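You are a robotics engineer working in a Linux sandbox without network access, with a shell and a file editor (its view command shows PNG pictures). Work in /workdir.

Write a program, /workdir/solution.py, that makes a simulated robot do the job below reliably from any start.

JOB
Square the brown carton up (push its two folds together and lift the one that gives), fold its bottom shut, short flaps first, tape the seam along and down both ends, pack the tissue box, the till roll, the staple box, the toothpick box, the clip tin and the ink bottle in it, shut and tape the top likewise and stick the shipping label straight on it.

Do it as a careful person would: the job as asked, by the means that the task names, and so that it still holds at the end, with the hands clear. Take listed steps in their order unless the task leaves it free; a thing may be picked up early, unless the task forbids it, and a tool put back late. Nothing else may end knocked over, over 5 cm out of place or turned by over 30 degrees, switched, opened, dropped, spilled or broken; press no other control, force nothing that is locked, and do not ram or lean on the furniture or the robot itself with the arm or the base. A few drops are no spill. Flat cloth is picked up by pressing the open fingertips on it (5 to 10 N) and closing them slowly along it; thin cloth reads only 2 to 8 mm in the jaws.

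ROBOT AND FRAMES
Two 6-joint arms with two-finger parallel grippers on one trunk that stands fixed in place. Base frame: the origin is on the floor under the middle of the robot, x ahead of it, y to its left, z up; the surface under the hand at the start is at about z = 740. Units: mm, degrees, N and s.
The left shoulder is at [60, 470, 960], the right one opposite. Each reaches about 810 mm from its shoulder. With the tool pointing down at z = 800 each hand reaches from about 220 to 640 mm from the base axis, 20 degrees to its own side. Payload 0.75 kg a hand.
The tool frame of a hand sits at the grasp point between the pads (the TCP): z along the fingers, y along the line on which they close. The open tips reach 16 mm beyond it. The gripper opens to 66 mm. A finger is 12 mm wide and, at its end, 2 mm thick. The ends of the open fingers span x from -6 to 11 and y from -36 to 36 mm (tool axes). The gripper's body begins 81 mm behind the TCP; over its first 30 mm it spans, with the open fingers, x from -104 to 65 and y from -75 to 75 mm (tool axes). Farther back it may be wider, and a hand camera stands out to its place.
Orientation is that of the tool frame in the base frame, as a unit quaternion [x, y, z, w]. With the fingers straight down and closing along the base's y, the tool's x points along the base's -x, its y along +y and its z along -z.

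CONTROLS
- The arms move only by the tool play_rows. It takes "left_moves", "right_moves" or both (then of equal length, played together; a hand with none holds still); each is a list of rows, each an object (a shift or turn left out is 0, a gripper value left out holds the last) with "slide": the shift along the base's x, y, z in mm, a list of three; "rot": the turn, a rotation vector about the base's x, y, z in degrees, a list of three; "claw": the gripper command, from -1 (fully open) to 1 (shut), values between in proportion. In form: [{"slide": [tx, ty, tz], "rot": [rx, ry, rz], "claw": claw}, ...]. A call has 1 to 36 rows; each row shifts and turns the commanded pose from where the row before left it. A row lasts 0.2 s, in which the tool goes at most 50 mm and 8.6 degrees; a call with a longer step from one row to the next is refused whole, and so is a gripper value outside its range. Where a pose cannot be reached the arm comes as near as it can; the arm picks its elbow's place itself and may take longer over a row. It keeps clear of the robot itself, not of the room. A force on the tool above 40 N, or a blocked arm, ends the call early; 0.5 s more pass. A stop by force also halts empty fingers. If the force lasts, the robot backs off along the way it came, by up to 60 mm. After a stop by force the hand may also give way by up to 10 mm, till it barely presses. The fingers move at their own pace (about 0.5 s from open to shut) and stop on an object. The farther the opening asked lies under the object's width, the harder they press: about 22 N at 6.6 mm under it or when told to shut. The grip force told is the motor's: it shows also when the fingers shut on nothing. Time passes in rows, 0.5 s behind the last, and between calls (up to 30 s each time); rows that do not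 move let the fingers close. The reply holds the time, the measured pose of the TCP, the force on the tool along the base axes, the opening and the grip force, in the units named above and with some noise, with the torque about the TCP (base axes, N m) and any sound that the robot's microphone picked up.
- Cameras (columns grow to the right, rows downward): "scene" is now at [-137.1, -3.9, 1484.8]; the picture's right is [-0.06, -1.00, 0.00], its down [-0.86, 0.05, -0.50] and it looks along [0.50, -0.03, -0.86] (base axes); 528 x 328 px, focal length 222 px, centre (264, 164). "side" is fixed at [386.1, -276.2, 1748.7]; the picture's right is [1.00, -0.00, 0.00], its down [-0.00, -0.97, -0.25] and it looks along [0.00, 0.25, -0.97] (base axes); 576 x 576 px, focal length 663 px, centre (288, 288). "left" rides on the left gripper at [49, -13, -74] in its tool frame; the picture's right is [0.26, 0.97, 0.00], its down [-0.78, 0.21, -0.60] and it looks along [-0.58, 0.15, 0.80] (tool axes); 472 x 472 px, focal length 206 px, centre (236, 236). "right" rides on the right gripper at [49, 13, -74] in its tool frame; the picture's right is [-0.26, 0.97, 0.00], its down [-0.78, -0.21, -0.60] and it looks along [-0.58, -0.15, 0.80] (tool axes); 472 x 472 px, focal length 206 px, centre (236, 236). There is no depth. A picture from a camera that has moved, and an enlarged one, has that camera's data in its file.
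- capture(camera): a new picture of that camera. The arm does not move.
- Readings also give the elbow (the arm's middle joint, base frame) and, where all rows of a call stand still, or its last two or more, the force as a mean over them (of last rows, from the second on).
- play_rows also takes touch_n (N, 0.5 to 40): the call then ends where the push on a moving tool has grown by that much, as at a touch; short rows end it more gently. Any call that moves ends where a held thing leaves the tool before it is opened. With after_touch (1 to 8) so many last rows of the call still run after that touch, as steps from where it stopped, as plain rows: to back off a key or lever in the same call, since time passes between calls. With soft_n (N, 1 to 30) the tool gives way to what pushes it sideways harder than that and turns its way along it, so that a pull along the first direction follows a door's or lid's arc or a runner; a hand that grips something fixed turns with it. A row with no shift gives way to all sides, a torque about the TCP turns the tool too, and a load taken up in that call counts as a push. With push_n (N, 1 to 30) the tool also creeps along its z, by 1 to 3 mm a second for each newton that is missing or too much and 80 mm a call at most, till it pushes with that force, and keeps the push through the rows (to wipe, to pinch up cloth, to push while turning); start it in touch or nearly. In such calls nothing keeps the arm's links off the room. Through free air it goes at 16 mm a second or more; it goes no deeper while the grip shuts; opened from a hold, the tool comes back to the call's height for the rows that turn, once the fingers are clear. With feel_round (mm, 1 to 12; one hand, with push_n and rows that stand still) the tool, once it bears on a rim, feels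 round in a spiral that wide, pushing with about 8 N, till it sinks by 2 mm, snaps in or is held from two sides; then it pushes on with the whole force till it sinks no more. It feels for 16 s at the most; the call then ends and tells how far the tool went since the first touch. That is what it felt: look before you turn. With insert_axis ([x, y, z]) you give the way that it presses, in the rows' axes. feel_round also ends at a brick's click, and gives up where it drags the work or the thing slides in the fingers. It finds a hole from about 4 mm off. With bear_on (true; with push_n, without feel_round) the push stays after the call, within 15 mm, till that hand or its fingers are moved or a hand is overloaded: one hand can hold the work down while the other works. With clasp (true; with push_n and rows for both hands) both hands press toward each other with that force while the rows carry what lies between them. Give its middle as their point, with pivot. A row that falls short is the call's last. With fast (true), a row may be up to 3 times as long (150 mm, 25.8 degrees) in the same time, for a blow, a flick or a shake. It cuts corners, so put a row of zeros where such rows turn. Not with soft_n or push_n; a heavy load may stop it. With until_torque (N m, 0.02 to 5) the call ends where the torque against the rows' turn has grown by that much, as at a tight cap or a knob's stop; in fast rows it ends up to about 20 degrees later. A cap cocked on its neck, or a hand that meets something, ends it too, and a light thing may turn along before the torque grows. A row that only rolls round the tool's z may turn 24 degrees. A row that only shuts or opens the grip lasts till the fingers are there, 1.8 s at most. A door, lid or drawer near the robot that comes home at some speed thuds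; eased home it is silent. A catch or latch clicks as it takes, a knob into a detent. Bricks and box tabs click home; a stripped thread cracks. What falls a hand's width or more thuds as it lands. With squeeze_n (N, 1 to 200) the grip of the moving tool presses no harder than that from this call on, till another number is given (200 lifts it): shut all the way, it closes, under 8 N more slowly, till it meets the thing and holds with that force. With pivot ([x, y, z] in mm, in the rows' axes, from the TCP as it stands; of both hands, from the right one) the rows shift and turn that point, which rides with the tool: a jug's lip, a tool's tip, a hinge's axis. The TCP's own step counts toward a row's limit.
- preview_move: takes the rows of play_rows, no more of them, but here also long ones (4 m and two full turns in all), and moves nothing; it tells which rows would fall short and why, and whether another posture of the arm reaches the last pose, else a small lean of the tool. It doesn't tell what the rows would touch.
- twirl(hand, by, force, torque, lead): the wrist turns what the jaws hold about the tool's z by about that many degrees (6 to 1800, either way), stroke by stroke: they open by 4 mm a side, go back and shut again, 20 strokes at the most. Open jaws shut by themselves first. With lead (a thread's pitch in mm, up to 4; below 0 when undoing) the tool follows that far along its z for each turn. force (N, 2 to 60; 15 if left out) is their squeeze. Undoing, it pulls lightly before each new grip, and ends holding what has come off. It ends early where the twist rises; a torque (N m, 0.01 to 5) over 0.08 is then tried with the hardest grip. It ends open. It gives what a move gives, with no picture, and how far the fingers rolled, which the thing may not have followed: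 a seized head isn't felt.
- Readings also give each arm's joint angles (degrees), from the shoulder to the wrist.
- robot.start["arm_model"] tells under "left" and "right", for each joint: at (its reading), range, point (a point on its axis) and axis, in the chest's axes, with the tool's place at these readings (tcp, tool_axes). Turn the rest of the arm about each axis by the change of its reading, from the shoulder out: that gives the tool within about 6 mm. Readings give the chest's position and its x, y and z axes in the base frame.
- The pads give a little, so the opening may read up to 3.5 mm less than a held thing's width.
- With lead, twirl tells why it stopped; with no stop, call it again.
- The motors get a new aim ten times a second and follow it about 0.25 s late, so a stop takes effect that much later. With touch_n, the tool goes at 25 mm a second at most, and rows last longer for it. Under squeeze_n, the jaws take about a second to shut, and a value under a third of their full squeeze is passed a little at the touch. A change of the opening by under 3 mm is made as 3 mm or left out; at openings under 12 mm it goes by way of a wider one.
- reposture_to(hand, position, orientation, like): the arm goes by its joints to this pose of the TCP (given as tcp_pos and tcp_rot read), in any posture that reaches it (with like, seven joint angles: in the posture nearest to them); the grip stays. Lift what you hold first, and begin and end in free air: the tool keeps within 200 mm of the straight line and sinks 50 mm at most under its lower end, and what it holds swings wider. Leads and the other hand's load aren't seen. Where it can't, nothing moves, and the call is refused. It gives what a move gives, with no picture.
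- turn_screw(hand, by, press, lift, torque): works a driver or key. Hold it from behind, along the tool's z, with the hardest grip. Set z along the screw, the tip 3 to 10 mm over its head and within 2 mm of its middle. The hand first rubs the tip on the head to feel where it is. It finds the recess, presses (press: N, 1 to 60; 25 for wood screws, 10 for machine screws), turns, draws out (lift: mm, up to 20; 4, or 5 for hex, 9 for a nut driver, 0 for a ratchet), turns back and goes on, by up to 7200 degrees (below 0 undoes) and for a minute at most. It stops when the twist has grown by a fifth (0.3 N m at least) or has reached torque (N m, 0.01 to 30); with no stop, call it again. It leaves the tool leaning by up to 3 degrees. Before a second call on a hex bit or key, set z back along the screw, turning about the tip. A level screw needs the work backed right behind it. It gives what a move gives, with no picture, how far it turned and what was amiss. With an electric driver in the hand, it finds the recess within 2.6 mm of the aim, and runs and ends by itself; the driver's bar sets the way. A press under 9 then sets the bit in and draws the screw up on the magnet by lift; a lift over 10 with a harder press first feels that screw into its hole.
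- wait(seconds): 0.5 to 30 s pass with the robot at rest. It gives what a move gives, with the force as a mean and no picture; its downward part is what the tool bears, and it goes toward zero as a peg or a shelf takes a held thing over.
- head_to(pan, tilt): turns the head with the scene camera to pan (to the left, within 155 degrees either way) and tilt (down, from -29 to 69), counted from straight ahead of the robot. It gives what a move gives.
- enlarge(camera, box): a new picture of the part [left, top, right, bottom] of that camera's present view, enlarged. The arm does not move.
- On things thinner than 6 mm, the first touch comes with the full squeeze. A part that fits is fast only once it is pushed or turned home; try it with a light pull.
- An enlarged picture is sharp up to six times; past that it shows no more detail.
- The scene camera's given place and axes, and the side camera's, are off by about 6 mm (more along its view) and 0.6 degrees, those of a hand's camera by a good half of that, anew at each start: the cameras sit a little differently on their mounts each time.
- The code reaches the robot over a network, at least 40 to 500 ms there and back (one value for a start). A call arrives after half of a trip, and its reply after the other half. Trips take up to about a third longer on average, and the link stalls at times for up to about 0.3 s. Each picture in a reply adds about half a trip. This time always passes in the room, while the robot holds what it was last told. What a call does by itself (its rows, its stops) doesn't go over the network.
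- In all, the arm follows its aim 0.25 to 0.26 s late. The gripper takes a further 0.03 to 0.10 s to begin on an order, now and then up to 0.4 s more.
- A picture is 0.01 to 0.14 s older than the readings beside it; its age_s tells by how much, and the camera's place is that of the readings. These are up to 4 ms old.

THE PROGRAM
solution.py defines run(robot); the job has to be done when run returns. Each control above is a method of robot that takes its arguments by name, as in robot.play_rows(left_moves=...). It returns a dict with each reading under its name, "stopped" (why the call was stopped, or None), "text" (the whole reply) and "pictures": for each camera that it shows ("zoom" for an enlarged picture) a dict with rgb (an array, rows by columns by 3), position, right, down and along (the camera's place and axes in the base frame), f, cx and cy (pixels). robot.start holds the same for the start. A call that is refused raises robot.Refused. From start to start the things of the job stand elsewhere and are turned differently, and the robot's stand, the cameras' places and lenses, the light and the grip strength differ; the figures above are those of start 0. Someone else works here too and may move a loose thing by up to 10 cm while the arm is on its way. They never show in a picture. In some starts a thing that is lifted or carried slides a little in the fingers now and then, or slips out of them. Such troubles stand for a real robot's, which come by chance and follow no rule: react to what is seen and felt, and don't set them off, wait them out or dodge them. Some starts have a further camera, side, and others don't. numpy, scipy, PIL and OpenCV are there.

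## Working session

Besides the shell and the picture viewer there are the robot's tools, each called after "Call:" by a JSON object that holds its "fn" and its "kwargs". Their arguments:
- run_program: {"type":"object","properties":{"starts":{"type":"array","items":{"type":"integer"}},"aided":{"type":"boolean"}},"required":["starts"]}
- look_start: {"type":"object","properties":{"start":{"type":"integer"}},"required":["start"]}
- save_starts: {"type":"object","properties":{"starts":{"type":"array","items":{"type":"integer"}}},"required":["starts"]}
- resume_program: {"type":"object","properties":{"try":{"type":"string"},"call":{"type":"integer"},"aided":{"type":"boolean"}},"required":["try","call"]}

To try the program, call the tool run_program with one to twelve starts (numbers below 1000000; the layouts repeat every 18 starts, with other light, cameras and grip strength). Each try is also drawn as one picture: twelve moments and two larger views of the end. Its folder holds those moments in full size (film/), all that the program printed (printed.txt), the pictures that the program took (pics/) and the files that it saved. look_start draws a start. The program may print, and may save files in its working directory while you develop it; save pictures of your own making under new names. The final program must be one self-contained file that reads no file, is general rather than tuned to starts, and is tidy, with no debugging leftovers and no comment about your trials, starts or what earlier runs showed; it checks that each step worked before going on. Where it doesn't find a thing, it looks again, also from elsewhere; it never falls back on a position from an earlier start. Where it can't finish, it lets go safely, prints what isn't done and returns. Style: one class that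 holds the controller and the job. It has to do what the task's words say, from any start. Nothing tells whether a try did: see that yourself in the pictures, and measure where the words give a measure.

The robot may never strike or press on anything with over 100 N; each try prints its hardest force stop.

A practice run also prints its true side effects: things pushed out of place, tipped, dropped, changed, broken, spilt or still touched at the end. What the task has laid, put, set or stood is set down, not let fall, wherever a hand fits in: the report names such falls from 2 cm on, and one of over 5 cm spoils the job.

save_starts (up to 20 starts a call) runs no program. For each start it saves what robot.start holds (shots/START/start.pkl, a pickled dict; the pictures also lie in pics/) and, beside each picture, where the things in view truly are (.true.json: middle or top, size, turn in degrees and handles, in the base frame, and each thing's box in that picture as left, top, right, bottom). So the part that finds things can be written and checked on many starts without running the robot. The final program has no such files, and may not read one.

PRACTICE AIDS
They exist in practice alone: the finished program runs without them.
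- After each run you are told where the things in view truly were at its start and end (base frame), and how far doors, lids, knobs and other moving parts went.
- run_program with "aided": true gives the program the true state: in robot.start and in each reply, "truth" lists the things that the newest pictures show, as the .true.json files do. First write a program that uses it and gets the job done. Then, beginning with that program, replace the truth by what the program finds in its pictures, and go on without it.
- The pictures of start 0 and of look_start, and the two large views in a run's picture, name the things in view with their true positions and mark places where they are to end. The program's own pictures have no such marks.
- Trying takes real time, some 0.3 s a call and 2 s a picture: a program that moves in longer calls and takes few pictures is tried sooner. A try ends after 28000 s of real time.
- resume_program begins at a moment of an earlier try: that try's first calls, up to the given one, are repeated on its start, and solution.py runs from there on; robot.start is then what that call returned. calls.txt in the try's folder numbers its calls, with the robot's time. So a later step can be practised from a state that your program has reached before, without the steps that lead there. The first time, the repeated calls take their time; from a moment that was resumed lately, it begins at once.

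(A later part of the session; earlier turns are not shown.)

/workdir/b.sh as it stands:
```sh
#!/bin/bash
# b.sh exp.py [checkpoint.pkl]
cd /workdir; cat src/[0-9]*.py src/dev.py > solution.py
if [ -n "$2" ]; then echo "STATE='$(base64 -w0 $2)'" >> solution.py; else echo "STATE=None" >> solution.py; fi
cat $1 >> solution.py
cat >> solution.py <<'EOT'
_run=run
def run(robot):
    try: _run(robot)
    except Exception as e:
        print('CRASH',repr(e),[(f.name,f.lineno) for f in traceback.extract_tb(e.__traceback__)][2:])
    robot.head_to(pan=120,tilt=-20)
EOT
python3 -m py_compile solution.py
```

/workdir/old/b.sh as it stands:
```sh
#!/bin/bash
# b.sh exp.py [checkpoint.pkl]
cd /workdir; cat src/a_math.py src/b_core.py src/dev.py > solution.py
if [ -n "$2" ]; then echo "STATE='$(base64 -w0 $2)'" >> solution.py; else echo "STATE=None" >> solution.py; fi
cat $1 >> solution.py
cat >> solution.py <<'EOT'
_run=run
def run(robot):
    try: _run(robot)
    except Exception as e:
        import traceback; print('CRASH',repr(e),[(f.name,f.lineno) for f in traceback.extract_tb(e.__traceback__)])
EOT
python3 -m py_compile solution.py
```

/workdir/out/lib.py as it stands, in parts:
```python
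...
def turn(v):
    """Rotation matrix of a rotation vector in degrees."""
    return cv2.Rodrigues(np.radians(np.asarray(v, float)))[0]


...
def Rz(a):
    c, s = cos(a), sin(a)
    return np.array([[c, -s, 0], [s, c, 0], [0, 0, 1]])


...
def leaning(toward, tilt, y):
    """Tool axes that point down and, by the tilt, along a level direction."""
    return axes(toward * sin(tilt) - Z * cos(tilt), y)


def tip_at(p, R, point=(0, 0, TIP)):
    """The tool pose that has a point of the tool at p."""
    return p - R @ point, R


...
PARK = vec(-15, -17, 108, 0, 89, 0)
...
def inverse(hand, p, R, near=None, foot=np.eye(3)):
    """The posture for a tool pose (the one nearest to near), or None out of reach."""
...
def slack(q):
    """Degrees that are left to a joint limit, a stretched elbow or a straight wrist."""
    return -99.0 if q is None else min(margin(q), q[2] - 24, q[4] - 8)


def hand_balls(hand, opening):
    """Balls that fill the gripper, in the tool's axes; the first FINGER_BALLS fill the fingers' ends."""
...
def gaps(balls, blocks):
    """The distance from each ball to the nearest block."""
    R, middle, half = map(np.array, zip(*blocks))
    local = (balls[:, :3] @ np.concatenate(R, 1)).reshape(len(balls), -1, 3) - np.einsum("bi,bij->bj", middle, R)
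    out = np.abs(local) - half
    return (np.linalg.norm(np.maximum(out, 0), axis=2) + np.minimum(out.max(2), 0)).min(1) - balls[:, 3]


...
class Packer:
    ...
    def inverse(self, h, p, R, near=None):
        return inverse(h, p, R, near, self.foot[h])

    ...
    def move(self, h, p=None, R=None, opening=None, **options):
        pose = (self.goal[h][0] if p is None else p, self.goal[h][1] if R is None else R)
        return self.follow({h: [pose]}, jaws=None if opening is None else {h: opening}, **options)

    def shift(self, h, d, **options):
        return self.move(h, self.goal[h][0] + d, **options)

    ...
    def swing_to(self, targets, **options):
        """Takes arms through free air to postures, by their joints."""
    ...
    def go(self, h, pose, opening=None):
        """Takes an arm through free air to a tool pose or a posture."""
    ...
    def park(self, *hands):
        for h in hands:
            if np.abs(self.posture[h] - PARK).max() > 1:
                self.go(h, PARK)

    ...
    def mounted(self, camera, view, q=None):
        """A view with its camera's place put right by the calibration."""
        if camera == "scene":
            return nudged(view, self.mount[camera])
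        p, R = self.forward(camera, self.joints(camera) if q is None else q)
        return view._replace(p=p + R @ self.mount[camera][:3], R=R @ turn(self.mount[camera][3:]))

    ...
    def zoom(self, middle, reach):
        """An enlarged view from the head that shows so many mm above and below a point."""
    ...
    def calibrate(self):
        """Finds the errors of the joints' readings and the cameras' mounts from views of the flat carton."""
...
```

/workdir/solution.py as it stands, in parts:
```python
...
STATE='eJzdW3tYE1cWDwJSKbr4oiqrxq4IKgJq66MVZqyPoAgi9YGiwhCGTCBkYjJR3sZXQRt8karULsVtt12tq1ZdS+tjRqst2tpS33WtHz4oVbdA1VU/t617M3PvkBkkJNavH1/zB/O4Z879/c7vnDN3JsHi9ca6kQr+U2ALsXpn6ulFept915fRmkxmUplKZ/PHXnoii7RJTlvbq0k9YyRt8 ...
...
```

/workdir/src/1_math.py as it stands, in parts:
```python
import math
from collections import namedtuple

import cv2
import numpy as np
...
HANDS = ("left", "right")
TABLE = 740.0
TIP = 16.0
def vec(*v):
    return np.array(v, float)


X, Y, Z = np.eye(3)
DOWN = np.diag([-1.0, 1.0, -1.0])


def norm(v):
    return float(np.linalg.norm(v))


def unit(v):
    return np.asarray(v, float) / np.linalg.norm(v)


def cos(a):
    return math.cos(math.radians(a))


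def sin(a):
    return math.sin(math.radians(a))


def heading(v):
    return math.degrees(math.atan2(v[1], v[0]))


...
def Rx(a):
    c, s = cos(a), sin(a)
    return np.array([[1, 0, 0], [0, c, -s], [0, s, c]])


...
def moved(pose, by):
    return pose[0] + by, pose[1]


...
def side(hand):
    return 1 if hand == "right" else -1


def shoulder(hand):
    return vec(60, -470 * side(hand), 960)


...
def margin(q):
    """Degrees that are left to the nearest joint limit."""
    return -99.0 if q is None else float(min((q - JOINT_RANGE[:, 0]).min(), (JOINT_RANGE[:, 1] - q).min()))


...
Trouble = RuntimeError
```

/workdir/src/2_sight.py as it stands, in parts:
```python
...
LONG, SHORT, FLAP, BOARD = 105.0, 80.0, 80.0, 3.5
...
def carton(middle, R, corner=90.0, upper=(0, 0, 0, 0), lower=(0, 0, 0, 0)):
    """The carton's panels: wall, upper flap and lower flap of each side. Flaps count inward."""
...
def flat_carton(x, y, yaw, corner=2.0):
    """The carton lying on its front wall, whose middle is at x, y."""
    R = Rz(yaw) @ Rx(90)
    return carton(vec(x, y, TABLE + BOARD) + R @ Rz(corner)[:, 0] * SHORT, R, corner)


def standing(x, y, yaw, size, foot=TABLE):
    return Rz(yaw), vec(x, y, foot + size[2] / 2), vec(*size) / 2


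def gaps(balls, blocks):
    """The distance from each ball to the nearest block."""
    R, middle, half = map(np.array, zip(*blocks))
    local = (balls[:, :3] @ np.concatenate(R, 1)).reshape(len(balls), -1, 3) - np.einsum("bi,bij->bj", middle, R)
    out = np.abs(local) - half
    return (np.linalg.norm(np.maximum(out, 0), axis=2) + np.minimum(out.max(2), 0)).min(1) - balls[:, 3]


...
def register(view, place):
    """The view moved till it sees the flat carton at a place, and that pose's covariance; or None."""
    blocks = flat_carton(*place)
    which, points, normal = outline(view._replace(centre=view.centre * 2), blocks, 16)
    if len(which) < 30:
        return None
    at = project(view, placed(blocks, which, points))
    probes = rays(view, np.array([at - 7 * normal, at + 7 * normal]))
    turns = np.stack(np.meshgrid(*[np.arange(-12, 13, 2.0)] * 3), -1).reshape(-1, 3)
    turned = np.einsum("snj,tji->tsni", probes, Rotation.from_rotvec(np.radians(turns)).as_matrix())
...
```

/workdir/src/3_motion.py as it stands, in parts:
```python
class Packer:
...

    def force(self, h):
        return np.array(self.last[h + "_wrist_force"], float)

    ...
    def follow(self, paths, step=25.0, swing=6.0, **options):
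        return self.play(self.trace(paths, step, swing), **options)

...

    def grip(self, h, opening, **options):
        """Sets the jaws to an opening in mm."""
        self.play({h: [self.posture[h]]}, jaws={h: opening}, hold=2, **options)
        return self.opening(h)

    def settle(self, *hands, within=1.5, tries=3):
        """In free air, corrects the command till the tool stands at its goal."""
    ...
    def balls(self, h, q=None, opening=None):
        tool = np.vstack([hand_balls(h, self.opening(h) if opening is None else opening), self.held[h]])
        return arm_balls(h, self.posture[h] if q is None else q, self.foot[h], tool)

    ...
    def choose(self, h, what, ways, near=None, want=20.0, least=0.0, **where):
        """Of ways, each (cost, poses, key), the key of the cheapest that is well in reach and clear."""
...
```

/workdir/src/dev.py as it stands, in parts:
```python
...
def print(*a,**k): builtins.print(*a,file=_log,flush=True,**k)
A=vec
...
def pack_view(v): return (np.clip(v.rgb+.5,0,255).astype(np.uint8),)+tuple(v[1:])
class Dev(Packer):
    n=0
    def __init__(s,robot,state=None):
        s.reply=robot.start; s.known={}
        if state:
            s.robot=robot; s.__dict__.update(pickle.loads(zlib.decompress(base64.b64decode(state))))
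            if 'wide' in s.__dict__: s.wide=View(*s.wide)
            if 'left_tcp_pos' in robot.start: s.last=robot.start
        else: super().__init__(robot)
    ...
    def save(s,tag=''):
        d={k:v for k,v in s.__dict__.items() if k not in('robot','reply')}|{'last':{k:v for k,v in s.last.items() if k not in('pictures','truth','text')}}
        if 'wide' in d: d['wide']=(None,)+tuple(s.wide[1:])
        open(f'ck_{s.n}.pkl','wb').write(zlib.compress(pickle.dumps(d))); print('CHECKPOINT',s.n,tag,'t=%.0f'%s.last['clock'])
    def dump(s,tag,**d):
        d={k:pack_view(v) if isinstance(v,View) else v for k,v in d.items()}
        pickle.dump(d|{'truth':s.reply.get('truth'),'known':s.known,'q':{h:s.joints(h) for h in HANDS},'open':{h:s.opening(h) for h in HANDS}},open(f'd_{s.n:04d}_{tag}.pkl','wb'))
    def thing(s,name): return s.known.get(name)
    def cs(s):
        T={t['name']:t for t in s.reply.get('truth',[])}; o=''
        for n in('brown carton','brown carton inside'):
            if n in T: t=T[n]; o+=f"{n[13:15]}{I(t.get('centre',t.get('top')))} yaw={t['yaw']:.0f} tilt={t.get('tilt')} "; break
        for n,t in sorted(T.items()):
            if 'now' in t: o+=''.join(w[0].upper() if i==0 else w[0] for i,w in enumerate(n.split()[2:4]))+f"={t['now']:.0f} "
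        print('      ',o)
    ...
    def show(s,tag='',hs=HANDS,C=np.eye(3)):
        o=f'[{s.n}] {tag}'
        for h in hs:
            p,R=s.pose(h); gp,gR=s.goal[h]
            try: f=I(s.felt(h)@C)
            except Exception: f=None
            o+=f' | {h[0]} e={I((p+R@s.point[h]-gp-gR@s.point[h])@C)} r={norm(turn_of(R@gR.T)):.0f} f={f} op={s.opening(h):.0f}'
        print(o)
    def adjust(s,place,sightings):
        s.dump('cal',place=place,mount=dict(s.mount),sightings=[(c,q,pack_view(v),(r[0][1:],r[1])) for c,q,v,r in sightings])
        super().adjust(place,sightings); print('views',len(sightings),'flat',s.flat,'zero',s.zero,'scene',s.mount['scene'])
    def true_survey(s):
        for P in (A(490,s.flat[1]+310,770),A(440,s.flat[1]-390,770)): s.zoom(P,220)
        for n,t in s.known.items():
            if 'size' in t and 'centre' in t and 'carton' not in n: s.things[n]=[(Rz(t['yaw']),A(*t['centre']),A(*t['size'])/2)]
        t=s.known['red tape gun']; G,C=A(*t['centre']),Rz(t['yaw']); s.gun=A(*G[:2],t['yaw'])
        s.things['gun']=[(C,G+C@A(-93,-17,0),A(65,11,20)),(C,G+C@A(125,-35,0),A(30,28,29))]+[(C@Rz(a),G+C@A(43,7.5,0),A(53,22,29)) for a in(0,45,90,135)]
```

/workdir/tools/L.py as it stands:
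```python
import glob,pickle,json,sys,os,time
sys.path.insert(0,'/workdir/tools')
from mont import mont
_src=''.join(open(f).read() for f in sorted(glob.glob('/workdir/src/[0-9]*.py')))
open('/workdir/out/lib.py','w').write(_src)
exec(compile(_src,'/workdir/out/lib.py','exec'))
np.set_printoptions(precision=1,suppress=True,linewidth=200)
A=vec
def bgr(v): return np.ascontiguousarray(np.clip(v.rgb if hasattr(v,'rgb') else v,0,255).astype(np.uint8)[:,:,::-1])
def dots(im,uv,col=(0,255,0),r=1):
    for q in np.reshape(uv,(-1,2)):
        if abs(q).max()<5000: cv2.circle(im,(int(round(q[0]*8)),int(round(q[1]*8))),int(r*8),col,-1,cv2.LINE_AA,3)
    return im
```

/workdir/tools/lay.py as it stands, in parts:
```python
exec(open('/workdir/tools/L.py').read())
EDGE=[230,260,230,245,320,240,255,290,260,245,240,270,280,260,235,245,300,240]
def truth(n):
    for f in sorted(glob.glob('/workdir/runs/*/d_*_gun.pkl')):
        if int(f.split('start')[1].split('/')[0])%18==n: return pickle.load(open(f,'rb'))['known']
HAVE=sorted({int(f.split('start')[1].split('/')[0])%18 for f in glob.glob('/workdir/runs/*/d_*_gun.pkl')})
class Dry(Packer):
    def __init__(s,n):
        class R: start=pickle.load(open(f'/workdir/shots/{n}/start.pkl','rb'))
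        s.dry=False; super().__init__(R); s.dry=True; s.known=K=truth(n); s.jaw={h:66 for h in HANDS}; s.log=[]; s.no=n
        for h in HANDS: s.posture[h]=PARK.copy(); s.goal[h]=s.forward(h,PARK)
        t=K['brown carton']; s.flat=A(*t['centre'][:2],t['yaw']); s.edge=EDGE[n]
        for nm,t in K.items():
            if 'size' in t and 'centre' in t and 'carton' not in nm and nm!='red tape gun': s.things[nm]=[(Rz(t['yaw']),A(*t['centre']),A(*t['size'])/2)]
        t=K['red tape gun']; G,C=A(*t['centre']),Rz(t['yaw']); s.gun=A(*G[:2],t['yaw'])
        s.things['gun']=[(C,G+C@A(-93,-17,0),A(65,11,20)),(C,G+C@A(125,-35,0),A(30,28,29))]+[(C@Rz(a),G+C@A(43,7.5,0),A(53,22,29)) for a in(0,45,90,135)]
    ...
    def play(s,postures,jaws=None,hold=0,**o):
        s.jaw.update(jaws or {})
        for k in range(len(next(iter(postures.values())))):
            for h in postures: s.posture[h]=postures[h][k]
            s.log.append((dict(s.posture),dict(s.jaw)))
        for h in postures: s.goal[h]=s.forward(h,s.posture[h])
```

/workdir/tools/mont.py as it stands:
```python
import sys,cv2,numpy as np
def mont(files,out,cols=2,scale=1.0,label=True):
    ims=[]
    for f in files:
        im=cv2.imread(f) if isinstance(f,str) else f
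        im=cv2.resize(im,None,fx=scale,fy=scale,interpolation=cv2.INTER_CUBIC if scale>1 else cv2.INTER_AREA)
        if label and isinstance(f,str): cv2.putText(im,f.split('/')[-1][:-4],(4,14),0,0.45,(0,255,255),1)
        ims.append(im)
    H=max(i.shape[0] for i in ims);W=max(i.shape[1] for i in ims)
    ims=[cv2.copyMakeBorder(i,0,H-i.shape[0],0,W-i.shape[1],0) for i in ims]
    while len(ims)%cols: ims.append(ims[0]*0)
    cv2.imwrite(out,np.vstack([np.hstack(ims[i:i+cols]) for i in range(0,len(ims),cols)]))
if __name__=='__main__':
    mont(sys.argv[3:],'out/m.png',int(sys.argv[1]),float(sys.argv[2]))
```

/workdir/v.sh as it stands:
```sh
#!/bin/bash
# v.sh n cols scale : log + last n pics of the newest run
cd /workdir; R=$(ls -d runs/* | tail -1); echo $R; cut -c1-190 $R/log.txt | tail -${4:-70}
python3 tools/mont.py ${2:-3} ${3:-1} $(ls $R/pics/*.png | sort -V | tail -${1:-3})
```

```bash
cd /workdir
cat > /tmp/t.py <<'E'
exec(open('/workdir/tools/lay.py').read())
pt=A(-6,0,16); ims=[]
for n in HAVE:
    b=Dry(n); del b.things['table']; trunk=b.things.pop('trunk')
    for g in('till roll','clip tin','ink bottle'):
        R,m,h=b.things[g][0]; b.things[g]=[(Rz(a),m,h*(.96,.4,1)) for a in(0,45,90,135)]
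    obs=[x for bs in b.things.values() for x in bs]
    rim=np.array([(a,c,0) for a in np.linspace(-105,265,9) for c in(-130,130)]+[(a,c,0) for a in(-105,265) for c in np.linspace(-130,130,20)])
    def rm(h,pose,op):
        B=hand_balls(h,op); return gaps(np.c_[pose[0]+B[:,:3]@pose[1].T,B[:,3]],obs+trunk).min()
    res=[]
    for dyaw in (-10,-5,0,5,10,17,25,35):
      for d in range(-60,221,20):
        for du in range(-40,101,7):
            C0=Rz(b.flat[2]); O=A(*b.flat[:2],740)+C0@A(du,-d,0); C=Rz(b.flat[2]+dyaw); u,v=C[:,0],C[:,1]
            P=O+rim@C.T+Z*4; free=gaps(np.c_[P,np.zeros(len(P))],obs).min()
            if free<2 or min((O+C@A(*a,0))[0] for a in((-105,-25),(105,-60),(265,-25)))<b.edge: continue
            pose=tip_at(O+268*u+Z*6.5,leaning(-u,33,-v),pt); r=rm('right',pose,24) if slack(b.inverse('right',*pose))>6 else -99
            l=[]
            for sd,op in((0,20),(25,0)):
                pose=tip_at(O-108*u+Z*5,turn(u*sd)@leaning(u,26,v),pt)
                l.append(rm('left',pose,op) if slack(b.inverse('left',*pose))>5 else -99)
            res.append((min(r,l[0]),min(r,max(l)),d,du,dyaw,r,*l,P[:,0].min()))
    f=lambda c:'d%3d u%3d y%3d r%3.0f l%3.0f/%3.0f x%3.0f'%c[2:]
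    print(n,'| best',f(max(res)),'| x>195',f(max([c for c in res if c[-1]>195])),'| no turn',f(max([c for c in res if c[4]==0]+[res[0]])),'| tilt',f(max([c for c in res if c[-1]>195],key=lambda c:c[1])))
E
python3 /tmp/t.py
cat > e.py <<'E'
def run(robot):
    b=Dev(robot,STATE)
    def frame():
        b.zoom(A(*b.flat[:2],740),160); t=b.thing('brown carton'); return A(*t['centre'][:2],740),Rz(t['yaw'])
    for F,a,at,al in ((4,15,95,1),(12,-15,95,1),(6,15,70,0),(6,-15,105,0)):
        O,C=frame(); u,v=C[:,0],C[:,1]; W=lambda *a:O+C@A(*a); b.cs(); R=leaning(-u,5,-v) if al else leaning(v,5,u)
        b.go('right',tip_at(W(at,0,50),R),66); b.move('right',*tip_at(W(at,0,13),R),step=8)
        b.push['right']=-Z*F; b.move('right'); b.move('right',*tip_at(W(at,0,13),Rz(a)@R),swing=2); b.show(); b.cs()
        b.push['right']=Z*0; b.shift('right',Z*80+u*100); frame(); b.cs()
E
./b.sh e.py runs/052_start9/ck_48.pkl
```

```text
0 | best d 40 u 16 y -5 r 16 l 17/  8 x176 | x>195 d 20 u 16 y -5 r 10 l 11/  5 x195 | no turn d 60 u 23 y  0 r 15 l 13/-99 x174 | tilt d 20 u 16 y -5 r 10 l 11/  5 x195
3 | best d140 u-12 y -5 r 18 l  3/-99 x169 | x>195 d100 u-12 y -5 r -4 l -0/-99 x209 | no turn d140 u-12 y  0 r -1 l  2/-99 x192 | tilt d100 u-12 y -5 r -4 l -0/-99 x209
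4 | best d140 u-19 y  5 r 19 l 17/ 31 x221 | x>195 d140 u-19 y  5 r 19 l 17/ 31 x221 | no turn d140 u-12 y  0 r  8 l 10/ 22 x229 | tilt d140 u-26 y  0 r 21 l  7/ 20 x226
5 | best d 80 u -5 y 35 r 44 l 44/ 36 x243 | x>195 d 80 u -5 y 35 r 44 l 44/ 36 x243 | no turn d160 u  9 y  0 r 32 l 29/ 28 x194 | tilt d 80 u -5 y 35 r 44 l 44/ 36 x243
9 | best d 60 u-19 y 17 r 37 l 36/ 11 x218 | x>195 d 60 u-19 y 17 r 37 l 36/ 11 x218 | no turn d-60 u 16 y  0 r 34 l 30/ 33 x354 | tilt d  0 u -5 y 10 r 38 l 33/ 41 x282
11 | best d200 u 23 y 17 r 34 l 23/ -8 x169 | x>195 d160 u 37 y  5 r 21 l 19/-99 x208 | no turn d160 u 51 y  0 r 13 l 10/-99 x184 | tilt d160 u 16 y 17 r 27 l -3/ 32 x210
13 | best d200 u-40 y 10 r 58 l 50/-99 x187 | x>195 d180 u-26 y 10 r 45 l 46/ 34 x204 | no turn d160 u 30 y  0 r 30 l 32/ 62 x177 | tilt d180 u-26 y 10 r 45 l 46/ 34 x204
16 | best d160 u 72 y 25 r 18 l 13/ 35 x223 | x>195 d160 u 72 y 25 r 18 l 13/ 35 x223 | no turn d100 u 51 y  0 r 29 l-99/-33 x218 | tilt d160 u 58 y 25 r 26 l  1/ 25 x228
```

Call:
{"fn": "resume_program", "kwargs": {"try": "052_start9", "call": 48, "aided": true}}

```text
start 9: the program ran to its end; ended at 140 s after 20 calls; force stops 0; side effects: tc carton back is still touched; tc carton left is still touched; picture: runs/054_start9/film.png
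truly, at the start (base frame, mm): tissue box middle [557.0, 157.0, 768.0], turned -172.0 degrees; brown carton inside top [406.0, -89.0, 823.0], turned -72.0 degrees; till roll middle [536.0, 312.0, 776.0], turned 98.0 degrees; staple box middle [653.0, 170.0, 761.0], turned -172.0 degrees; toothpick box middle [632.0, 325.0, 763.0], turned -172.0 degrees; clip tin middle [642.0, 247.0, 762.0], turned 98.0 degrees; ink bottle middle [546.0, 234.0, 779.0], turned 98.0 degrees; shipping label middle [432.0, 219.0, 823.0], turned 98.0 degrees; brown carton left bottom flap middle [357.0, -79.0, 748.0], turned to 0.0 degrees (shut 90.0, open 0.0); brown carton front bottom flap middle [362.0, -104.0, 742.0], turned to 0.0 degrees (shut 90.0, open 0.0); brown carton left wall middle [440.0, -51.0, 748.0], turned to 2.0 degrees (shut 90.0, open 0.0); brown carton back bottom flap middle [412.0, -256.0, 751.0], turned to 0.0 degrees (shut 90.0, open 0.0); brown carton back wall middle [499.0, -227.0, 751.0], turned to 178.0 degrees (shut 90.0, open 0.0); brown carton left top flap middle [523.0, -24.0, 748.0], turned to 0.0 degrees (shut 90.0, open 0.0); brown carton front top flap middle [535.0, -46.0, 742.0], turned to 0.0 degrees (shut 90.0, open 0.0); brown carton back top flap middle [585.0, -198.0, 751.0], turned to 0.0 degrees (shut 90.0, open 0.0)
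truly, at the end (base frame, mm): brown carton middle [447.0, -78.0, 742.0], turned -69.0 degrees; tissue box middle [557.0, 157.0, 768.0], turned -172.0 degrees; brown carton inside top [405.0, -94.0, 823.0], turned -69.0 degrees; till roll middle [536.0, 312.0, 776.0], turned 98.0 degrees; staple box middle [653.0, 170.0, 761.0], turned -172.0 degrees; toothpick box middle [632.0, 325.0, 763.0], turned -172.0 degrees; clip tin middle [642.0, 247.0, 762.0], turned 98.0 degrees; ink bottle middle [546.0, 234.0, 779.0], turned 98.0 degrees; shipping label middle [432.0, 219.0, 823.0], turned 98.0 degrees; brown carton back wall middle [504.0, -227.0, 751.0], turned to 178.0 degrees (shut 90.0, open 0.0); brown carton left wall middle [438.0, -55.0, 748.0], turned to 2.0 degrees (shut 90.0, open 0.0); brown carton front bottom flap middle [361.0, -111.0, 742.0], turned to 0.0 degrees (shut 90.0, open 0.0); brown carton back bottom flap middle [419.0, -260.0, 751.0], turned to 0.0 degrees (shut 90.0, open 0.0); brown carton front top flap middle [532.0, -45.0, 742.0], turned to 0.0 degrees (shut 90.0, open 0.0); brown carton left bottom flap middle [356.0, -86.0, 748.0], turned to 0.0 degrees (shut 90.0, open 0.0); brown carton back top flap middle [589.0, -195.0, 751.0], turned to 0.0 degrees (shut 90.0, open 0.0)
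truly, parts that move: brown carton left bottom flap turns from 90 (shut) to 0 (open) degrees: 0 at the start, 0 to 0 on the way, 0 at the end; brown carton front bottom flap turns from 90 (shut) to 0 (open) degrees: 0 at the start, 0 to 0 on the way, 0 at the end; brown carton left wall turns from 90 (shut) to 0 (open) degrees: 2 at the start, 2 to 2 on the way, 2 at the end; brown carton back bottom flap turns from 90 (shut) to 0 (open) degrees: 0 at the start, 0 to 0 on the way, 0 at the end; brown carton back wall turns from 90 (shut) to 0 (open) degrees: 178 at the start, 178 to 178 on the way, 178 at the end; brown carton left top flap turns from 90 (shut) to 0 (open) degrees: 0 at the start, 0 to 0 on the way, 0 at the end; brown carton front top flap turns from 90 (shut) to 0 (open) degrees: 0 at the start, 0 to 0 on the way, 0 at the end; brown carton back top flap turns from 90 (shut) to 0 (open) degrees: 0 at the start, 0 to 0 on the way, 0 at the end
```

```bash
cd /workdir && ./v.sh 1 1 1 40 | cut -c1-110
```

```text
runs/054_start9
       [448 -75 742] yaw=-72 tilt=0 Bb=0 Rb=-0 
[53]  | l e=[0 0 0] r=0 f=[-2  0  1] op=66 | r e=[-5  6  0] r=0 f=[ 1 -1 -3] op=66
       [447 -78 742] yaw=-70 tilt=0 Bb=0 Bt=0 Bw=178 Fb=0 Ft=0 Lw=2 Rb=-0 
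       [446 -79 742] yaw=-70 tilt=0 Bb=0 Bt=0 Bw=178 Fb=0 Lw=2 Rb=-0 
       [446 -79 742] yaw=-70 tilt=0 Bb=0 Bt=0 Bw=178 Fb=0 Lw=2 Rb=-0 
[60]  | l e=[0 0 0] r=0 f=[-2  0  1] op=66 | r e=[ 3 -6  0] r=1 f=[  1   2 -12] op=66
       [446 -79 742] yaw=-70 tilt=0 Bb=0 Bt=0 Bw=178 Fb=0 Ft=0 Lw=2 Rb=-0 
       [446 -80 742] yaw=-70 tilt=0 Bb=0 Bt=0 Bw=178 Fb=0 Ft=0 Rb=-0 
       [446 -80 742] yaw=-70 tilt=0 Bb=0 Bt=0 Bw=178 Fb=0 Ft=0 Rb=-0 
[67]  | l e=[0 0 0] r=0 f=[-2  0  1] op=66 | r e=[-2 -2 -1] r=3 f=[ 0  0 -8] op=66
       [446 -78 742] yaw=-69 tilt=0 Bb=0 Bt=0 Bw=178 Fb=0 Ft=0 Lb=0 Lw=2 
CRASH RuntimeError('the right arm does not reach [ 474. -162.  782.]') [('shift', 506), ('move', 503), ('follo
```

```bash
cd /workdir && cat > src/5_square.py <<'E'

    # ---- squaring the carton up ----

    def others(self, *but):
        return [b for name, bs in self.things.items() if name not in ("table", "carton") + but for b in bs]

    def flat_place(self):
        """The place to which the flat carton can be slid that leaves the hands most room at its folds."""
        rim = np.array([(a, b, TABLE + 4, 0) for a in np.linspace(-105, 265, 19) for b in np.linspace(-130, 130, 14)
                        if abs(a - 80) > 184 or abs(b) > 129])
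        poses = at_folds(vec(0, 0, 0), *SQUARING[0][:4], apart=4)
        hands = np.vstack([carried(hand_balls(h, 24), *poses[h]) for h in HANDS])

        def room(balls, place):
            return gaps(carried(balls, vec(*place[:2], 0), Rz(place[2])), self.others()).min()

        def cost(place):
            if min(place[0] + (Rz(place[2]) @ p)[0] for p in ((-105, -40, 0), (105, -60, 0), (265, -40, 0))) < self.edge:
                return np.inf
            tight = min(slack(self.inverse(h, *pose)) for h, pose in at_folds(place, *SQUARING[0][:4]).items())
            if tight < 4:
                return np.inf
            rub = min(room(rim, self.flat + (place - self.flat) * k) + 6 - 8 * k ** 4 for k in np.linspace(0.1, 1, 7))
            return (max(0, 18 - room(hands, place)) ** 2 + 3 * min(0, rub) ** 2 + max(0, 12 - tight) ** 2
                    + norm((place - self.flat) * (1, 1, 4)) / 10)

        dice = np.random.default_rng(2)
        best = (cost(self.flat) - 25, self.flat)
        for k in range(2500):
            place = (self.flat + dice.uniform((-220, -80, -15), (40, 80, 35)) if k < 1800
                     else best[1] + dice.normal(0, (10, 4, 1.5)))
            best = min(best, (cost(place), place), key=lambda c: c[0])
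        if not np.isfinite(best[0]):
            raise Trouble("there is no place at which both hands reach the carton's folds")
        return best[1]

    def slide_flat(self, place):
        """Presses the fingertips on the flat carton and draws it to a place."""
        paths = {}
        for h, spots in (("right", [(100, 0), (100, -60)]), ("left", [(-65, 0), (-65, -90), (-30, -90)])):
            ways = []
            for spot, tilt, aside in product(spots, (10, 25, 38, 50), (-40, -20, 0, 20, 40)):
                on = [vec(*p[:2], TABLE + 8) + Rz(p[2]) @ vec(*spot, 0) for p in np.linspace(self.flat, place, 5)]
                C = Rz(heading(on[0] - shoulder(h)) + aside)
                poses = [tip_at(p, leaning(C[:, 0], tilt, C[:, 1]), HEEL) for p in on]
                ways.append((tilt / 10 + abs(aside) / 20 - spot[1] / 40, poses, poses))
            paths[h] = self.choose(h, "the flat carton", ways, opening=8, touching=("table", "carton"))
            self.go(h, moved(paths[h][0], 40 * Z), 8)
        self.follow({h: paths[h][:1] for h in HANDS}, step=10)
        self.push = {h: unit(paths[h][-1][0] - paths[h][0][0] - Z) * 2 - Z * 7 for h in HANDS}
        self.follow(paths, step=10, hold=1)
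        self.ease()
        self.follow({h: [moved(paths[h][-1], 60 * Z)] for h in HANDS})

    def squeeze(self, place, corner, lift, left_tilt, right_tilt, force):
        """Pushes the folds together till the carton's corner has that angle."""
        u = Rz(place[2])[:, 0]
        self.push = {"left": u * min(force, 12) - Z * (3 + force / 2) * (lift == 0), "right": -u * force}
        poses = at_folds(place, corner, lift, left_tilt, right_tilt)
        self.follow({h: [poses[h]] for h in HANDS}, step=4 if corner < 20 else 7)

    def span(self):
        return norm(self.tip("right") - self.tip("left"))

    def prise_open(self, higher):
        """Pushes the flat carton's folds together and lifts the right one; tells whether the carton gave."""
        u = Rz(self.flat[2])[:, 0]
        beside = at_folds(self.flat, *SQUARING[0][:4], apart=6)
        self.point = {h: TOE for h in HANDS}
        for h in HANDS:
            self.go(h, moved(beside[h], 70 * Z), 24)
        self.follow({h: [moved(beside[h], 12 * Z)] for h in HANDS}, step=15)
        self.settle(*HANDS)
        self.follow({"left": [moved(beside["left"], -5 * Z)], "right": [moved(beside["right"], -8 * Z)]}, step=4, hold=1)
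        self.shift("right", Z * (self.pose("right")[0] - self.goal["right"][0] + higher))
        self.settle("right", within=0.8)
        self.shift("right", -u * 16, step=4)
        self.push = {"left": u * 4 - Z * 6, "right": -u * 4}
        self.stay(*HANDS)
        flat, start = self.span(), dict(self.goal)
        self.flat[:2] += (u * ((self.tip("left") - vec(*self.flat[:2], 0)) @ u + LONG + 1))[:2]
        if abs(flat - 370) < 12:
            self.push = {"left": u * 10 - Z * 8, "right": -u * 10}
            self.stay(*HANDS)
            for step in SQUARING[1:5]:
                self.squeeze(self.flat, *step)
            if 12 < flat - self.span() < 36:
                return True
            self.follow({h: [start[h]] for h in HANDS}, step=8)
        self.ease()
        self.follow({h: [moved(beside[h], 4 * Z), moved(beside[h], 90 * Z)] for h in HANDS}, step=15)
        return False

    def stand_up(self):
        """Squeezes the opened carton past square, so that it stays so, and stands it with its bottom up."""
        place = self.flat.copy()
        for step in SQUARING[5:]:
            place[:2] -= Rz(place[2])[:2, 0] * 8 * (step[0] > 100)
            self.squeeze(place, *step)
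        ends = [self.goal[h][0] + self.goal[h][1] @ TOE for h in HANDS]
        half, spot = norm(ends[0] - ends[1]) / 2, self.work_place()
        over, yaw = vec(*spot[:2], 990), spot[2] + 41

        def clamp(middle, yaw, roll, tilts, force, half=half, pitch=0):
            M = Rz(yaw) @ Rx(-roll)
            self.push = {h: -side(h) * M[:, 0] * force for h in HANDS}
            R = {h: M @ leaning(-side(h) * X, tilt, -side(h) * Y) @ Rx(side(h) * pitch) for h, tilt in zip(HANDS, tilts)}
            self.follow({h: [tip_at(middle + M @ (side(h) * half, -13, 0), R[h], TOE + 13 * side(h) * Y)] for h in HANDS},
                        step=12, swing=4.5)

        clamp(np.mean(ends, 0) + 30 * Z, place[2], 0, (65, 45), 4)
        if not 135 < self.span() < 165:
            return False
        clamp(over + 10 * X, -90, 0, (75, 55), 4)
        clamp(over, -80, 45, (85, 90), 4)
        clamp(over, -65, 90, (80, 120), 4)
        clamp(over - 40 * Z, yaw, 90, (70, 130), 4, pitch=30)
        clamp(over - 98 * Z, yaw, 90, (70, 130), 3, pitch=30)
        clamp(over - 98 * Z, yaw, 90, (70, 120), 0, half=140, pitch=30)
        self.follow({h: [moved(self.goal[h], 130 * Z)] for h in HANDS})
        return True

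    def work_place(self):
        """Where the carton is best folded and taped: in reach of both hands and clear of the rest."""
        rim = np.array([(a, b, TABLE + 4, 0) for a in (-108, -40, 40, 108) for b in (-83, -40, 0, 40, 83)])
        rated = []
        for x, y in product(range(320, 520, 5), range(-330, -80, 5)):
            room = gaps(carried(rim, vec(x, y, 0), Rz(-95)), self.others()).min()
            rated.append((math.hypot(x - 385, y + 195) + 3 * max(0, 35 - room) + 3 * max(0, self.edge + 115 - x), x, y))
        return vec(*min(rated)[1:], -95)

    def square_up(self):
        for higher in (0.5, 2, 0, 3, 1, 2, 0, 4):
            for _ in range(3):
                self.find_flat()
                place = self.flat_place()
                if place is self.flat:
                    break
                self.slide_flat(place)
            else:
                self.find_flat()
            if self.prise_open(higher):
                return self.stand_up()
        raise Trouble("the flat carton does not give")
E
python3 - <<'E'
import re
s=open('/workdir/src/1_math.py').read()
s=s.replace("from collections import namedtuple\n","from collections import namedtuple\nfrom itertools import product\n")
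s=s.replace("DOWN = np.diag([-1.0, 1.0, -1.0])\n","TOE, HEEL = vec(-6, 0, TIP), vec(6, 0, TIP)\n")
open('/workdir/src/1_math.py','w').write(s)
s=open('/workdir/src/2_sight.py').read()
s=s.replace('''def gaps(balls''','''def round_thing(x, y, radius, height, foot):
    return [standing(x, y, yaw, (1.92 * radius, 0.8 * radius, height), foot) for yaw in (0, 45, 90, 135)]


def carried(balls, p, R):
    return np.column_stack([p + balls[:, :3] @ R.T, balls[:, 3]])


# Squaring up: the corner's angle, how far the front wall is lifted, the hands' tilts, and their push.
SQUARING = ((2, 0, 26, 33, 0), (7, 0, 26, 33, 15), (16, 0, 26, 32, 13), (28, 0, 26, 30, 7), (42, 0, 26, 28, 4),
            (55, 0, 26, 26, 3), (60, 5, 27, 25, 2), (70, 12, 30, 25, 2), (80, 20, 35, 25, 2), (90, 26, 42, 25, 2),
            (100, 30, 48, 25, 2), (110, 34, 52, 26, 2), (120, 42, 54, 30, 2), (130, 53, 56, 40, 2),
            (135, 57, 58, 45, 3))


def at_folds(place, corner, lift, left_tilt, right_tilt, apart=0.0):
    """The tool poses that have the fingertips at the two folds of the lying carton."""
    u, v, _ = Rz(place[2]).T
    foot = vec(*place[:2], TABLE + BOARD) + u * LONG - v * 20
    left = foot - u * (2 * LONG * cos(lift) + apart) + Z * 2 * LONG * sin(lift)
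    right = foot + u * (2 * SHORT * cos(corner - lift) + apart) + Z * 2 * SHORT * sin(corner - lift)
    return {"left": tip_at(left, leaning(u, left_tilt, v), TOE), "right": tip_at(right, leaning(-u, right_tilt, -v), TOE)}


def gaps(balls''')
open('/workdir/src/2_sight.py','w').write(s)
s=open('/workdir/src/3_motion.py').read()
s=s.replace('''    def force(self, h):''','''    def tip(self, h):
        p, R = self.pose(h)
        return p + R @ self.point[h]

    def force(self, h):''')
s=s.replace('''    def grip(self, h''','''    def stay(self, *hands, hold=1):
        return self.play({h: [self.posture[h]] for h in hands}, hold=hold)

    def ease(self, *hands):
        """From their next move on, these hands (or both) push no more."""
        for h in hands or HANDS:
            self.push[h] = np.zeros(3)

    def grip(self, h''')
open('/workdir/src/3_motion.py','w').write(s)
s=open('/workdir/tools/lay.py').read()
s=s.replace("        t=K['red tape gun']; G","        for g in('till roll','clip tin','ink bottle'): t=K[g]; s.things[g]=round_thing(*t['centre'][:2],t['size'][0]/2,t['size'][2],748)\n        t=K['red tape gun']; G")
s+='''    def find_flat(s): s.things['carton']=flat_carton(*s.flat)
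    def slide_flat(s,p): super().slide_flat(p); s.note+=f' slide{np.round(p-s.flat)}'; s.flat=p.copy()
    def span(s): return max(super().span(),371) if s.tip('right')[2]<760 else super().span()
    note=''
    def report(s,tag='',skip=('carton',)):
        o=f'{s.no:2d} {tag}'
        for h in HANDS:
            qs=[l[0][h] for l in s.log]; k=int(np.argmin([min(margin(q),q[2]-24,abs(q[4])) for q in qs])); q=qs[k]
            B=np.array([s.balls(h,l[0][h],l[1][h]) for l in s.log])
            c=min((gaps(B[:,(20 if nm=='table' else 0):].reshape(-1,4),bs).min(),nm[:7]) for nm,bs in s.things.items() if nm not in skip)
            o+=f' | {h[0]} sl {min(margin(q),q[2]-24,abs(q[4])):3.0f}@{k}/{len(qs)} {np.round(q).astype(int)} q2max {max(q[2] for q in qs):.0f} cl {c[0]:3.0f} {c[1]:7s}'
        d=[]
        for l in s.log:
            a,b=(s.balls(h,l[0][h],l[1][h]) for h in HANDS); d.append((cdist(a[:,:3],b[:,:3])-a[:,3:]-b[:,3]).min())
        print(' '.join(o.split()),f'arms {min(d):.0f}@{np.argmin(d)}',s.note); s.log=[]; s.note=''
'''
open('/workdir/tools/lay.py','w').write(s)
E
cat > /tmp/t.py <<'E'
exec(open('/workdir/tools/lay.py').read())
for n in HAVE:
    b=Dry(n); t=time.time()
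    try: b.square_up()
    except Trouble as e: print(n,e)
    if b.log: b.report('%.0fs %s'%(time.time()-t,b.work_place()[:2]))
E
python3 /tmp/t.py
```

```text
0 5s [ 385. -195.] | l sl 9@204/208 [ 63 19 102 97 9 -12] q2max 108 cl 10 clip ti | r sl 12@75/208 [ 2 22 148 92 31 -163] q2max 149 cl 9 gun arms 40@49  slide[-17. -13.  -4.]
3 4s [ 385. -150.] | l sl 12@229/232 [ 60 11 111 92 12 -9] q2max 115 cl 27 toothpi | r sl 12@100/232 [ -4 22 148 73 35 -163] q2max 148 cl 14 gun arms 24@65  slide[-148.  -61.   -2.]
4 3s [ 435. -195.] | l sl 14@212/217 [ 58 25 97 95 14 -14] q2max 108 cl 14 staple | r sl 19@40/217 [33 51 67 0 52 0] q2max 128 cl 13 gun arms 71@47  slide[-125.  -52.  -11.]
5 5s [ 385. -195.] | l sl 9@204/208 [ 63 19 102 97 9 -12] q2max 108 cl 16 tissue | r sl 21@77/208 [ -9 49 82 32 68 -131] q2max 125 cl 11 gun arms 96@51  slide[-23.  19.  16.]
9 4s [ 385. -195.] | l sl 9@205/209 [ 63 19 102 97 9 -12] q2max 108 cl 23 label f | r sl 15@74/209 [ 4 55 68 33 72 -123] q2max 125 cl 12 gun arms 59@48  slide[14. 11.  4.]
11 4s [ 385. -195.] | l sl 4@44/231 [ 55 66 51 -52 25 66] q2max 108 cl 14 label f | r sl 26@65/231 [ 35 26 118 -3 26 10] q2max 125 cl 12 gun arms 75@39  slide[-156.  -10.   21.]
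13 4s [ 385. -195.] | l sl 5@41/217 [58 65 47 0 30 0] q2max 108 cl 9 trunk | r sl 24@58/217 [ 28 24 122 -3 24 9] q2max 125 cl 13 gun arms 91@64  slide[-119.    7.   11.]
16 the left hand finds no way to the flat carton
16 2s [ 415. -195.] | l sl 37@0/13 [-15 -17 108 0 89 0] q2max 108 cl 171 trunk | r sl 36@12/13 [26 34 92 -9 48 48] q2max 107 cl 117 table arms 726@12 
```

```bash
cd /workdir && python3 - <<'E'
s=open('/workdir/src/5_square.py').read()
s=s.replace('''    def flat_place(self):''','''    def floor_room(self, points, place, *but):
        """The least level distance from some points, given in the axes of a place, to what stands on the table."""
        balls = carried(np.column_stack([points, np.zeros((len(points), 2))]), vec(*place[:2], TABLE), Rz(place[2]))
        return gaps(balls, [(R, middle, half + 500 * Z) for R, middle, half in self.others(*but)]).min()

    def flat_place(self):''')
a=s.index('        rim = np.array([(a, b, TABLE + 4, 0) for a in np.lin'); b=s.index('        poses = at_folds(vec(0')
s=s[:a]+'        rim = border(185, 130) + (80, 0)\n'+s[b:]
s=s.replace('''        def room(balls, place):
            return gaps(carried(balls, vec(*place[:2], 0), Rz(place[2])), self.others()).min()

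''','')
s=s.replace('''            rub = min(room(rim, self.flat + (place - self.flat) * k) + 6 - 8 * k ** 4 for k in np.linspace(0.1, 1, 7))
            return (max(0, 18 - room(hands, place)) ** 2''','''            rub = min(self.floor_room(rim, self.flat + (place - self.flat) * k) + 3 - 6 * k ** 4 for k in np.linspace(0.2, 1, 5))
            room = gaps(carried(hands, vec(*place[:2], 0), Rz(place[2])), self.others()).min()
            return (max(0, 18 - room) ** 2''')
s=s.replace('''        rim = np.array([(a, b, TABLE + 4, 0) for a in (-108, -40, 40, 108) for b in (-83, -40, 0, 40, 83)])
''','').replace('gaps(carried(rim, vec(x, y, 0), Rz(-95)), self.others()).min()','self.floor_room(border(108, 83), (x, y, -95))')
s=s.replace('(-65, -90), (-30, -90)]','(-80, -105), (-40, -105)]').replace('(-40, -20, 0, 20, 40)','range(-60, 61, 15)')
open('/workdir/src/5_square.py','w').write(s)
s=open('/workdir/src/2_sight.py').read()
s=s.replace('''def carried(''','''def border(a, b):
    """Points along the border of a rectangle with these half sides."""
    return np.array([(x, y) for x in np.linspace(-a, a, 2 + int(a / 8)) for y in np.linspace(-b, b, 2 + int(b / 8))
                     if abs(x) == a or abs(y) == b])


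def carried(''')
open('/workdir/src/2_sight.py','w').write(s)
E
python3 /tmp/t.py
```

```text
0 5s [ 385. -195.] | l sl 9@199/203 [ 63 19 102 97 9 -12] q2max 108 cl 10 clip ti | r sl 12@70/203 [ 2 22 148 92 31 -163] q2max 149 cl 9 gun arms 55@47  slide[-17. -13.  -4.]
3 5s [ 385. -150.] | l sl 12@220/223 [ 60 11 111 92 12 -9] q2max 121 cl 1 toothpi | r sl 20@88/223 [ 11 24 143 80 33 -155] q2max 143 cl 1 gun arms 50@60  slide[-138.    1.   -0.]
4 3s [ 435. -195.] | l sl 14@223/228 [ 58 25 97 95 14 -14] q2max 108 cl 14 staple | r sl 19@42/228 [33 51 67 0 52 0] q2max 126 cl 14 tape gu arms 78@66  slide[-139.  -49.   -8.]
5 5s [ 385. -195.] | l sl 9@210/214 [ 63 19 102 97 9 -12] q2max 108 cl 16 tissue | r sl 21@83/214 [ -9 49 82 32 68 -131] q2max 125 cl 11 gun arms 97@57  slide[-23.  19.  16.]
9 5s [ 385. -195.] | l sl 9@205/209 [ 63 19 102 97 9 -12] q2max 108 cl 23 label f | r sl 15@74/209 [ 4 55 68 33 72 -123] q2max 125 cl 12 gun arms 59@48  slide[14. 11.  4.]
11 5s [ 385. -195.] | l sl 5@43/229 [ 54 65 53 -49 20 59] q2max 108 cl 12 label f | r sl 26@64/229 [ 35 26 118 -3 26 10] q2max 125 cl 12 gun arms 82@41  slide[-156.  -10.   21.]
13 5s [ 385. -195.] | l sl 6@38/211 [ 52 64 48 34 41 -57] q2max 108 cl 2 label f | r sl 24@55/211 [ 28 24 122 -3 24 9] q2max 125 cl 13 gun arms 105@60  slide[-119.    7.   11.]
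16 the left hand finds no way to the flat carton
16 2s [ 415. -195.] | l sl 37@0/13 [-15 -17 108 0 89 0] q2max 108 cl 171 trunk | r sl 37@12/13 [25 33 93 -7 46 37] q2max 107 cl 117 table arms 728@12 
```

```bash
cd /workdir && python3 - <<'E'
s=open('/workdir/src/5_square.py').read()
a=s.index('    def slide_flat'); b=s.index('    def squeeze')
s=s[:a]+'''    def sliding(self, h, place, spots):
        """Tool poses that keep a fingertip on a spot of the flat carton while it slides to a place."""
        ways = []
        for spot, tilt, aside in product(spots, (10, 25, 38, 50), range(-60, 61, 15)):
            on = [vec(*p[:2], TABLE + 8) + Rz(p[2]) @ vec(*spot, 0) for p in np.linspace(self.flat, place, 5)]
            C = Rz(heading(on[0] - shoulder(h)) + aside)
            poses = [tip_at(p, leaning(C[:, 0], tilt, C[:, 1]), HEEL) for p in on]
            ways.append((tilt / 10 + abs(aside) / 20 - spot[1] / 40, poses, poses))
        return self.choose(h, "the flat carton", ways, least=6, opening=8, touching=("table", "carton"))

    def slide_flat(self, place):
        """Presses the fingertips on the flat carton and draws it to a place; it takes both hands to turn it."""
        try:
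            paths = {"left": self.sliding("left", place, [(-65, 0), (-80, -105), (-40, -105)])}
        except Trouble:
            paths = {}
            place = self.flat + 0.7 * (place - self.flat + (Rz(place[2]) - Rz(self.flat[2]))[:, 0] * SHORT) * (1, 1, 0)
        paths["right"] = self.sliding("right", place, [(90, 0), (90, -40)])
        for h in paths:
            self.go(h, moved(paths[h][0], 40 * Z), 8)
        self.follow({h: paths[h][:1] for h in paths}, step=10)
        for h in paths:
            self.push[h] = unit(paths[h][-1][0] - paths[h][0][0] - Z) * 2 - Z * 7
        self.stay(*paths)
        self.follow(paths, step=10, hold=1)
        self.ease()
        self.follow({h: [moved(paths[h][-1], 60 * Z)] for h in paths})
        self.flat = place

'''+s[b:]
open('/workdir/src/5_square.py','w').write(s)
s=open('/workdir/tools/lay.py').read()
s=s.replace("super().slide_flat(p); s.note+=f' slide{np.round(p-s.flat)}'; s.flat=p.copy()","f=s.flat; super().slide_flat(p); s.note+=f' slide{np.round(s.flat-f)}'")
open('/workdir/tools/lay.py','w').write(s)
s=open('/workdir/src/dev.py').read()
s=s.replace("for P in (A(490,s.flat[1]+310,770),A(440,s.flat[1]-390,770)): s.zoom(P,220)","for tag,P in (('goods',A(490,s.flat[1]+310,770)),('gun',A(440,s.flat[1]-390,770))): s.dump(tag,view=s.zoom(P,220),wide=s.mounted('scene',s.wide))")
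s=s.replace("        t=s.known['red tape gun']; G","""        for g in('till roll','clip tin','ink bottle'): t=s.known[g]; s.things[g]=round_thing(*t['centre'][:2],t['size'][0]/2,t['size'][2],748)
        s.edge=EDGE[int(np.argmin([norm(s.flat[:2]-p) for p in LAY]))]
        t=s.known['red tape gun']; G""")
s=s.replace("class Dev(","""EDGE=[230,260,230,245,320,240,255,290,260,245,240,270,280,260,235,245,300,240]
LAY=[(420,-77),(485,-79),(441,-155),(462,-31),(518,-66),(490,-182),(452,-121),(503,-135),(492,-126),(449,-75),(480,-128),(516,-139),(506,-128),(510,-205),(451,-81),(455,-93),(538,-184),(493,-114)]
class Dev(""")
s=s.replace("; print('views',len(sightings),'flat',s.flat,'zero',s.zero,'scene',s.mount['scene'])","; print('views',len(sightings),'flat',s.flat)")
s=s.replace("        s.dump('cal',place","        0 and s.dump('cal',place")
s+='''    def find_flat(s):
        s.dump('flat',view=s.zoom(A(*s.flat[:2],740)+Rz(s.flat[2])[:,0]*80,190),guess=s.flat); t=s.thing('brown carton'); f=A(*t['centre'][:2],t['yaw'])
        print(f'[{s.n}] flat',f,'off',f-s.flat); s.flat=f; s.things['carton']=flat_carton(*f)
    def squeeze(s,place,*a):
        super().squeeze(place,*a)
        if a[0] in(7,42,90,135): s.show(f'th={a[0]} span={s.span():.0f}',C=Rz(place[2])); s.cs()
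    def prise_open(s,k):
        r=super().prise_open(k); print('prise',k,r); return r
'''
open('/workdir/src/dev.py','w').write(s)
E
python3 /tmp/t.py | tail -3
cat > e.py <<'E'
def run(robot):
    b=Dev(robot)
    b.swing_to({h:PARK for h in HANDS})
    b.calibrate(); b.true_survey(); b.save()
    print(b.square_up()); b.show(); b.park(*HANDS); b.dump('box',view=b.zoom(A(400,-190,880),220)); b.cs(); print(b.thing('brown carton inside')); b.save()
E
./b.sh e.py
```

```text
11 5s [ 385. -195.] | l sl 5@45/232 [ 54 65 53 -49 20 59] q2max 106 cl 12 label f | r sl 27@67/232 [ 37 26 117 -3 27 11] q2max 125 cl 12 gun arms 74@44  slide[-156.  -10.   21.]
13 6s [ 385. -195.] | l sl 9@217/221 [ 63 19 102 97 9 -12] q2max 108 cl 16 label f | r sl 24@65/221 [ 29 24 123 -1 24 4] q2max 128 cl 25 gun arms 99@70  slide[-72.   4.   0.] slide[-51.   2.   9.]
16 5s [ 415. -195.] | l sl 4@69/250 [ 52 66 51 59 48 -92] q2max 108 cl 7 label f | r sl 24@118/250 [ -25 28 130 43 46 -151] q2max 133 cl 11 tape gu arms 92@85  slide[-94. -18.   0.] slide[-79.  -8.  18.]
```

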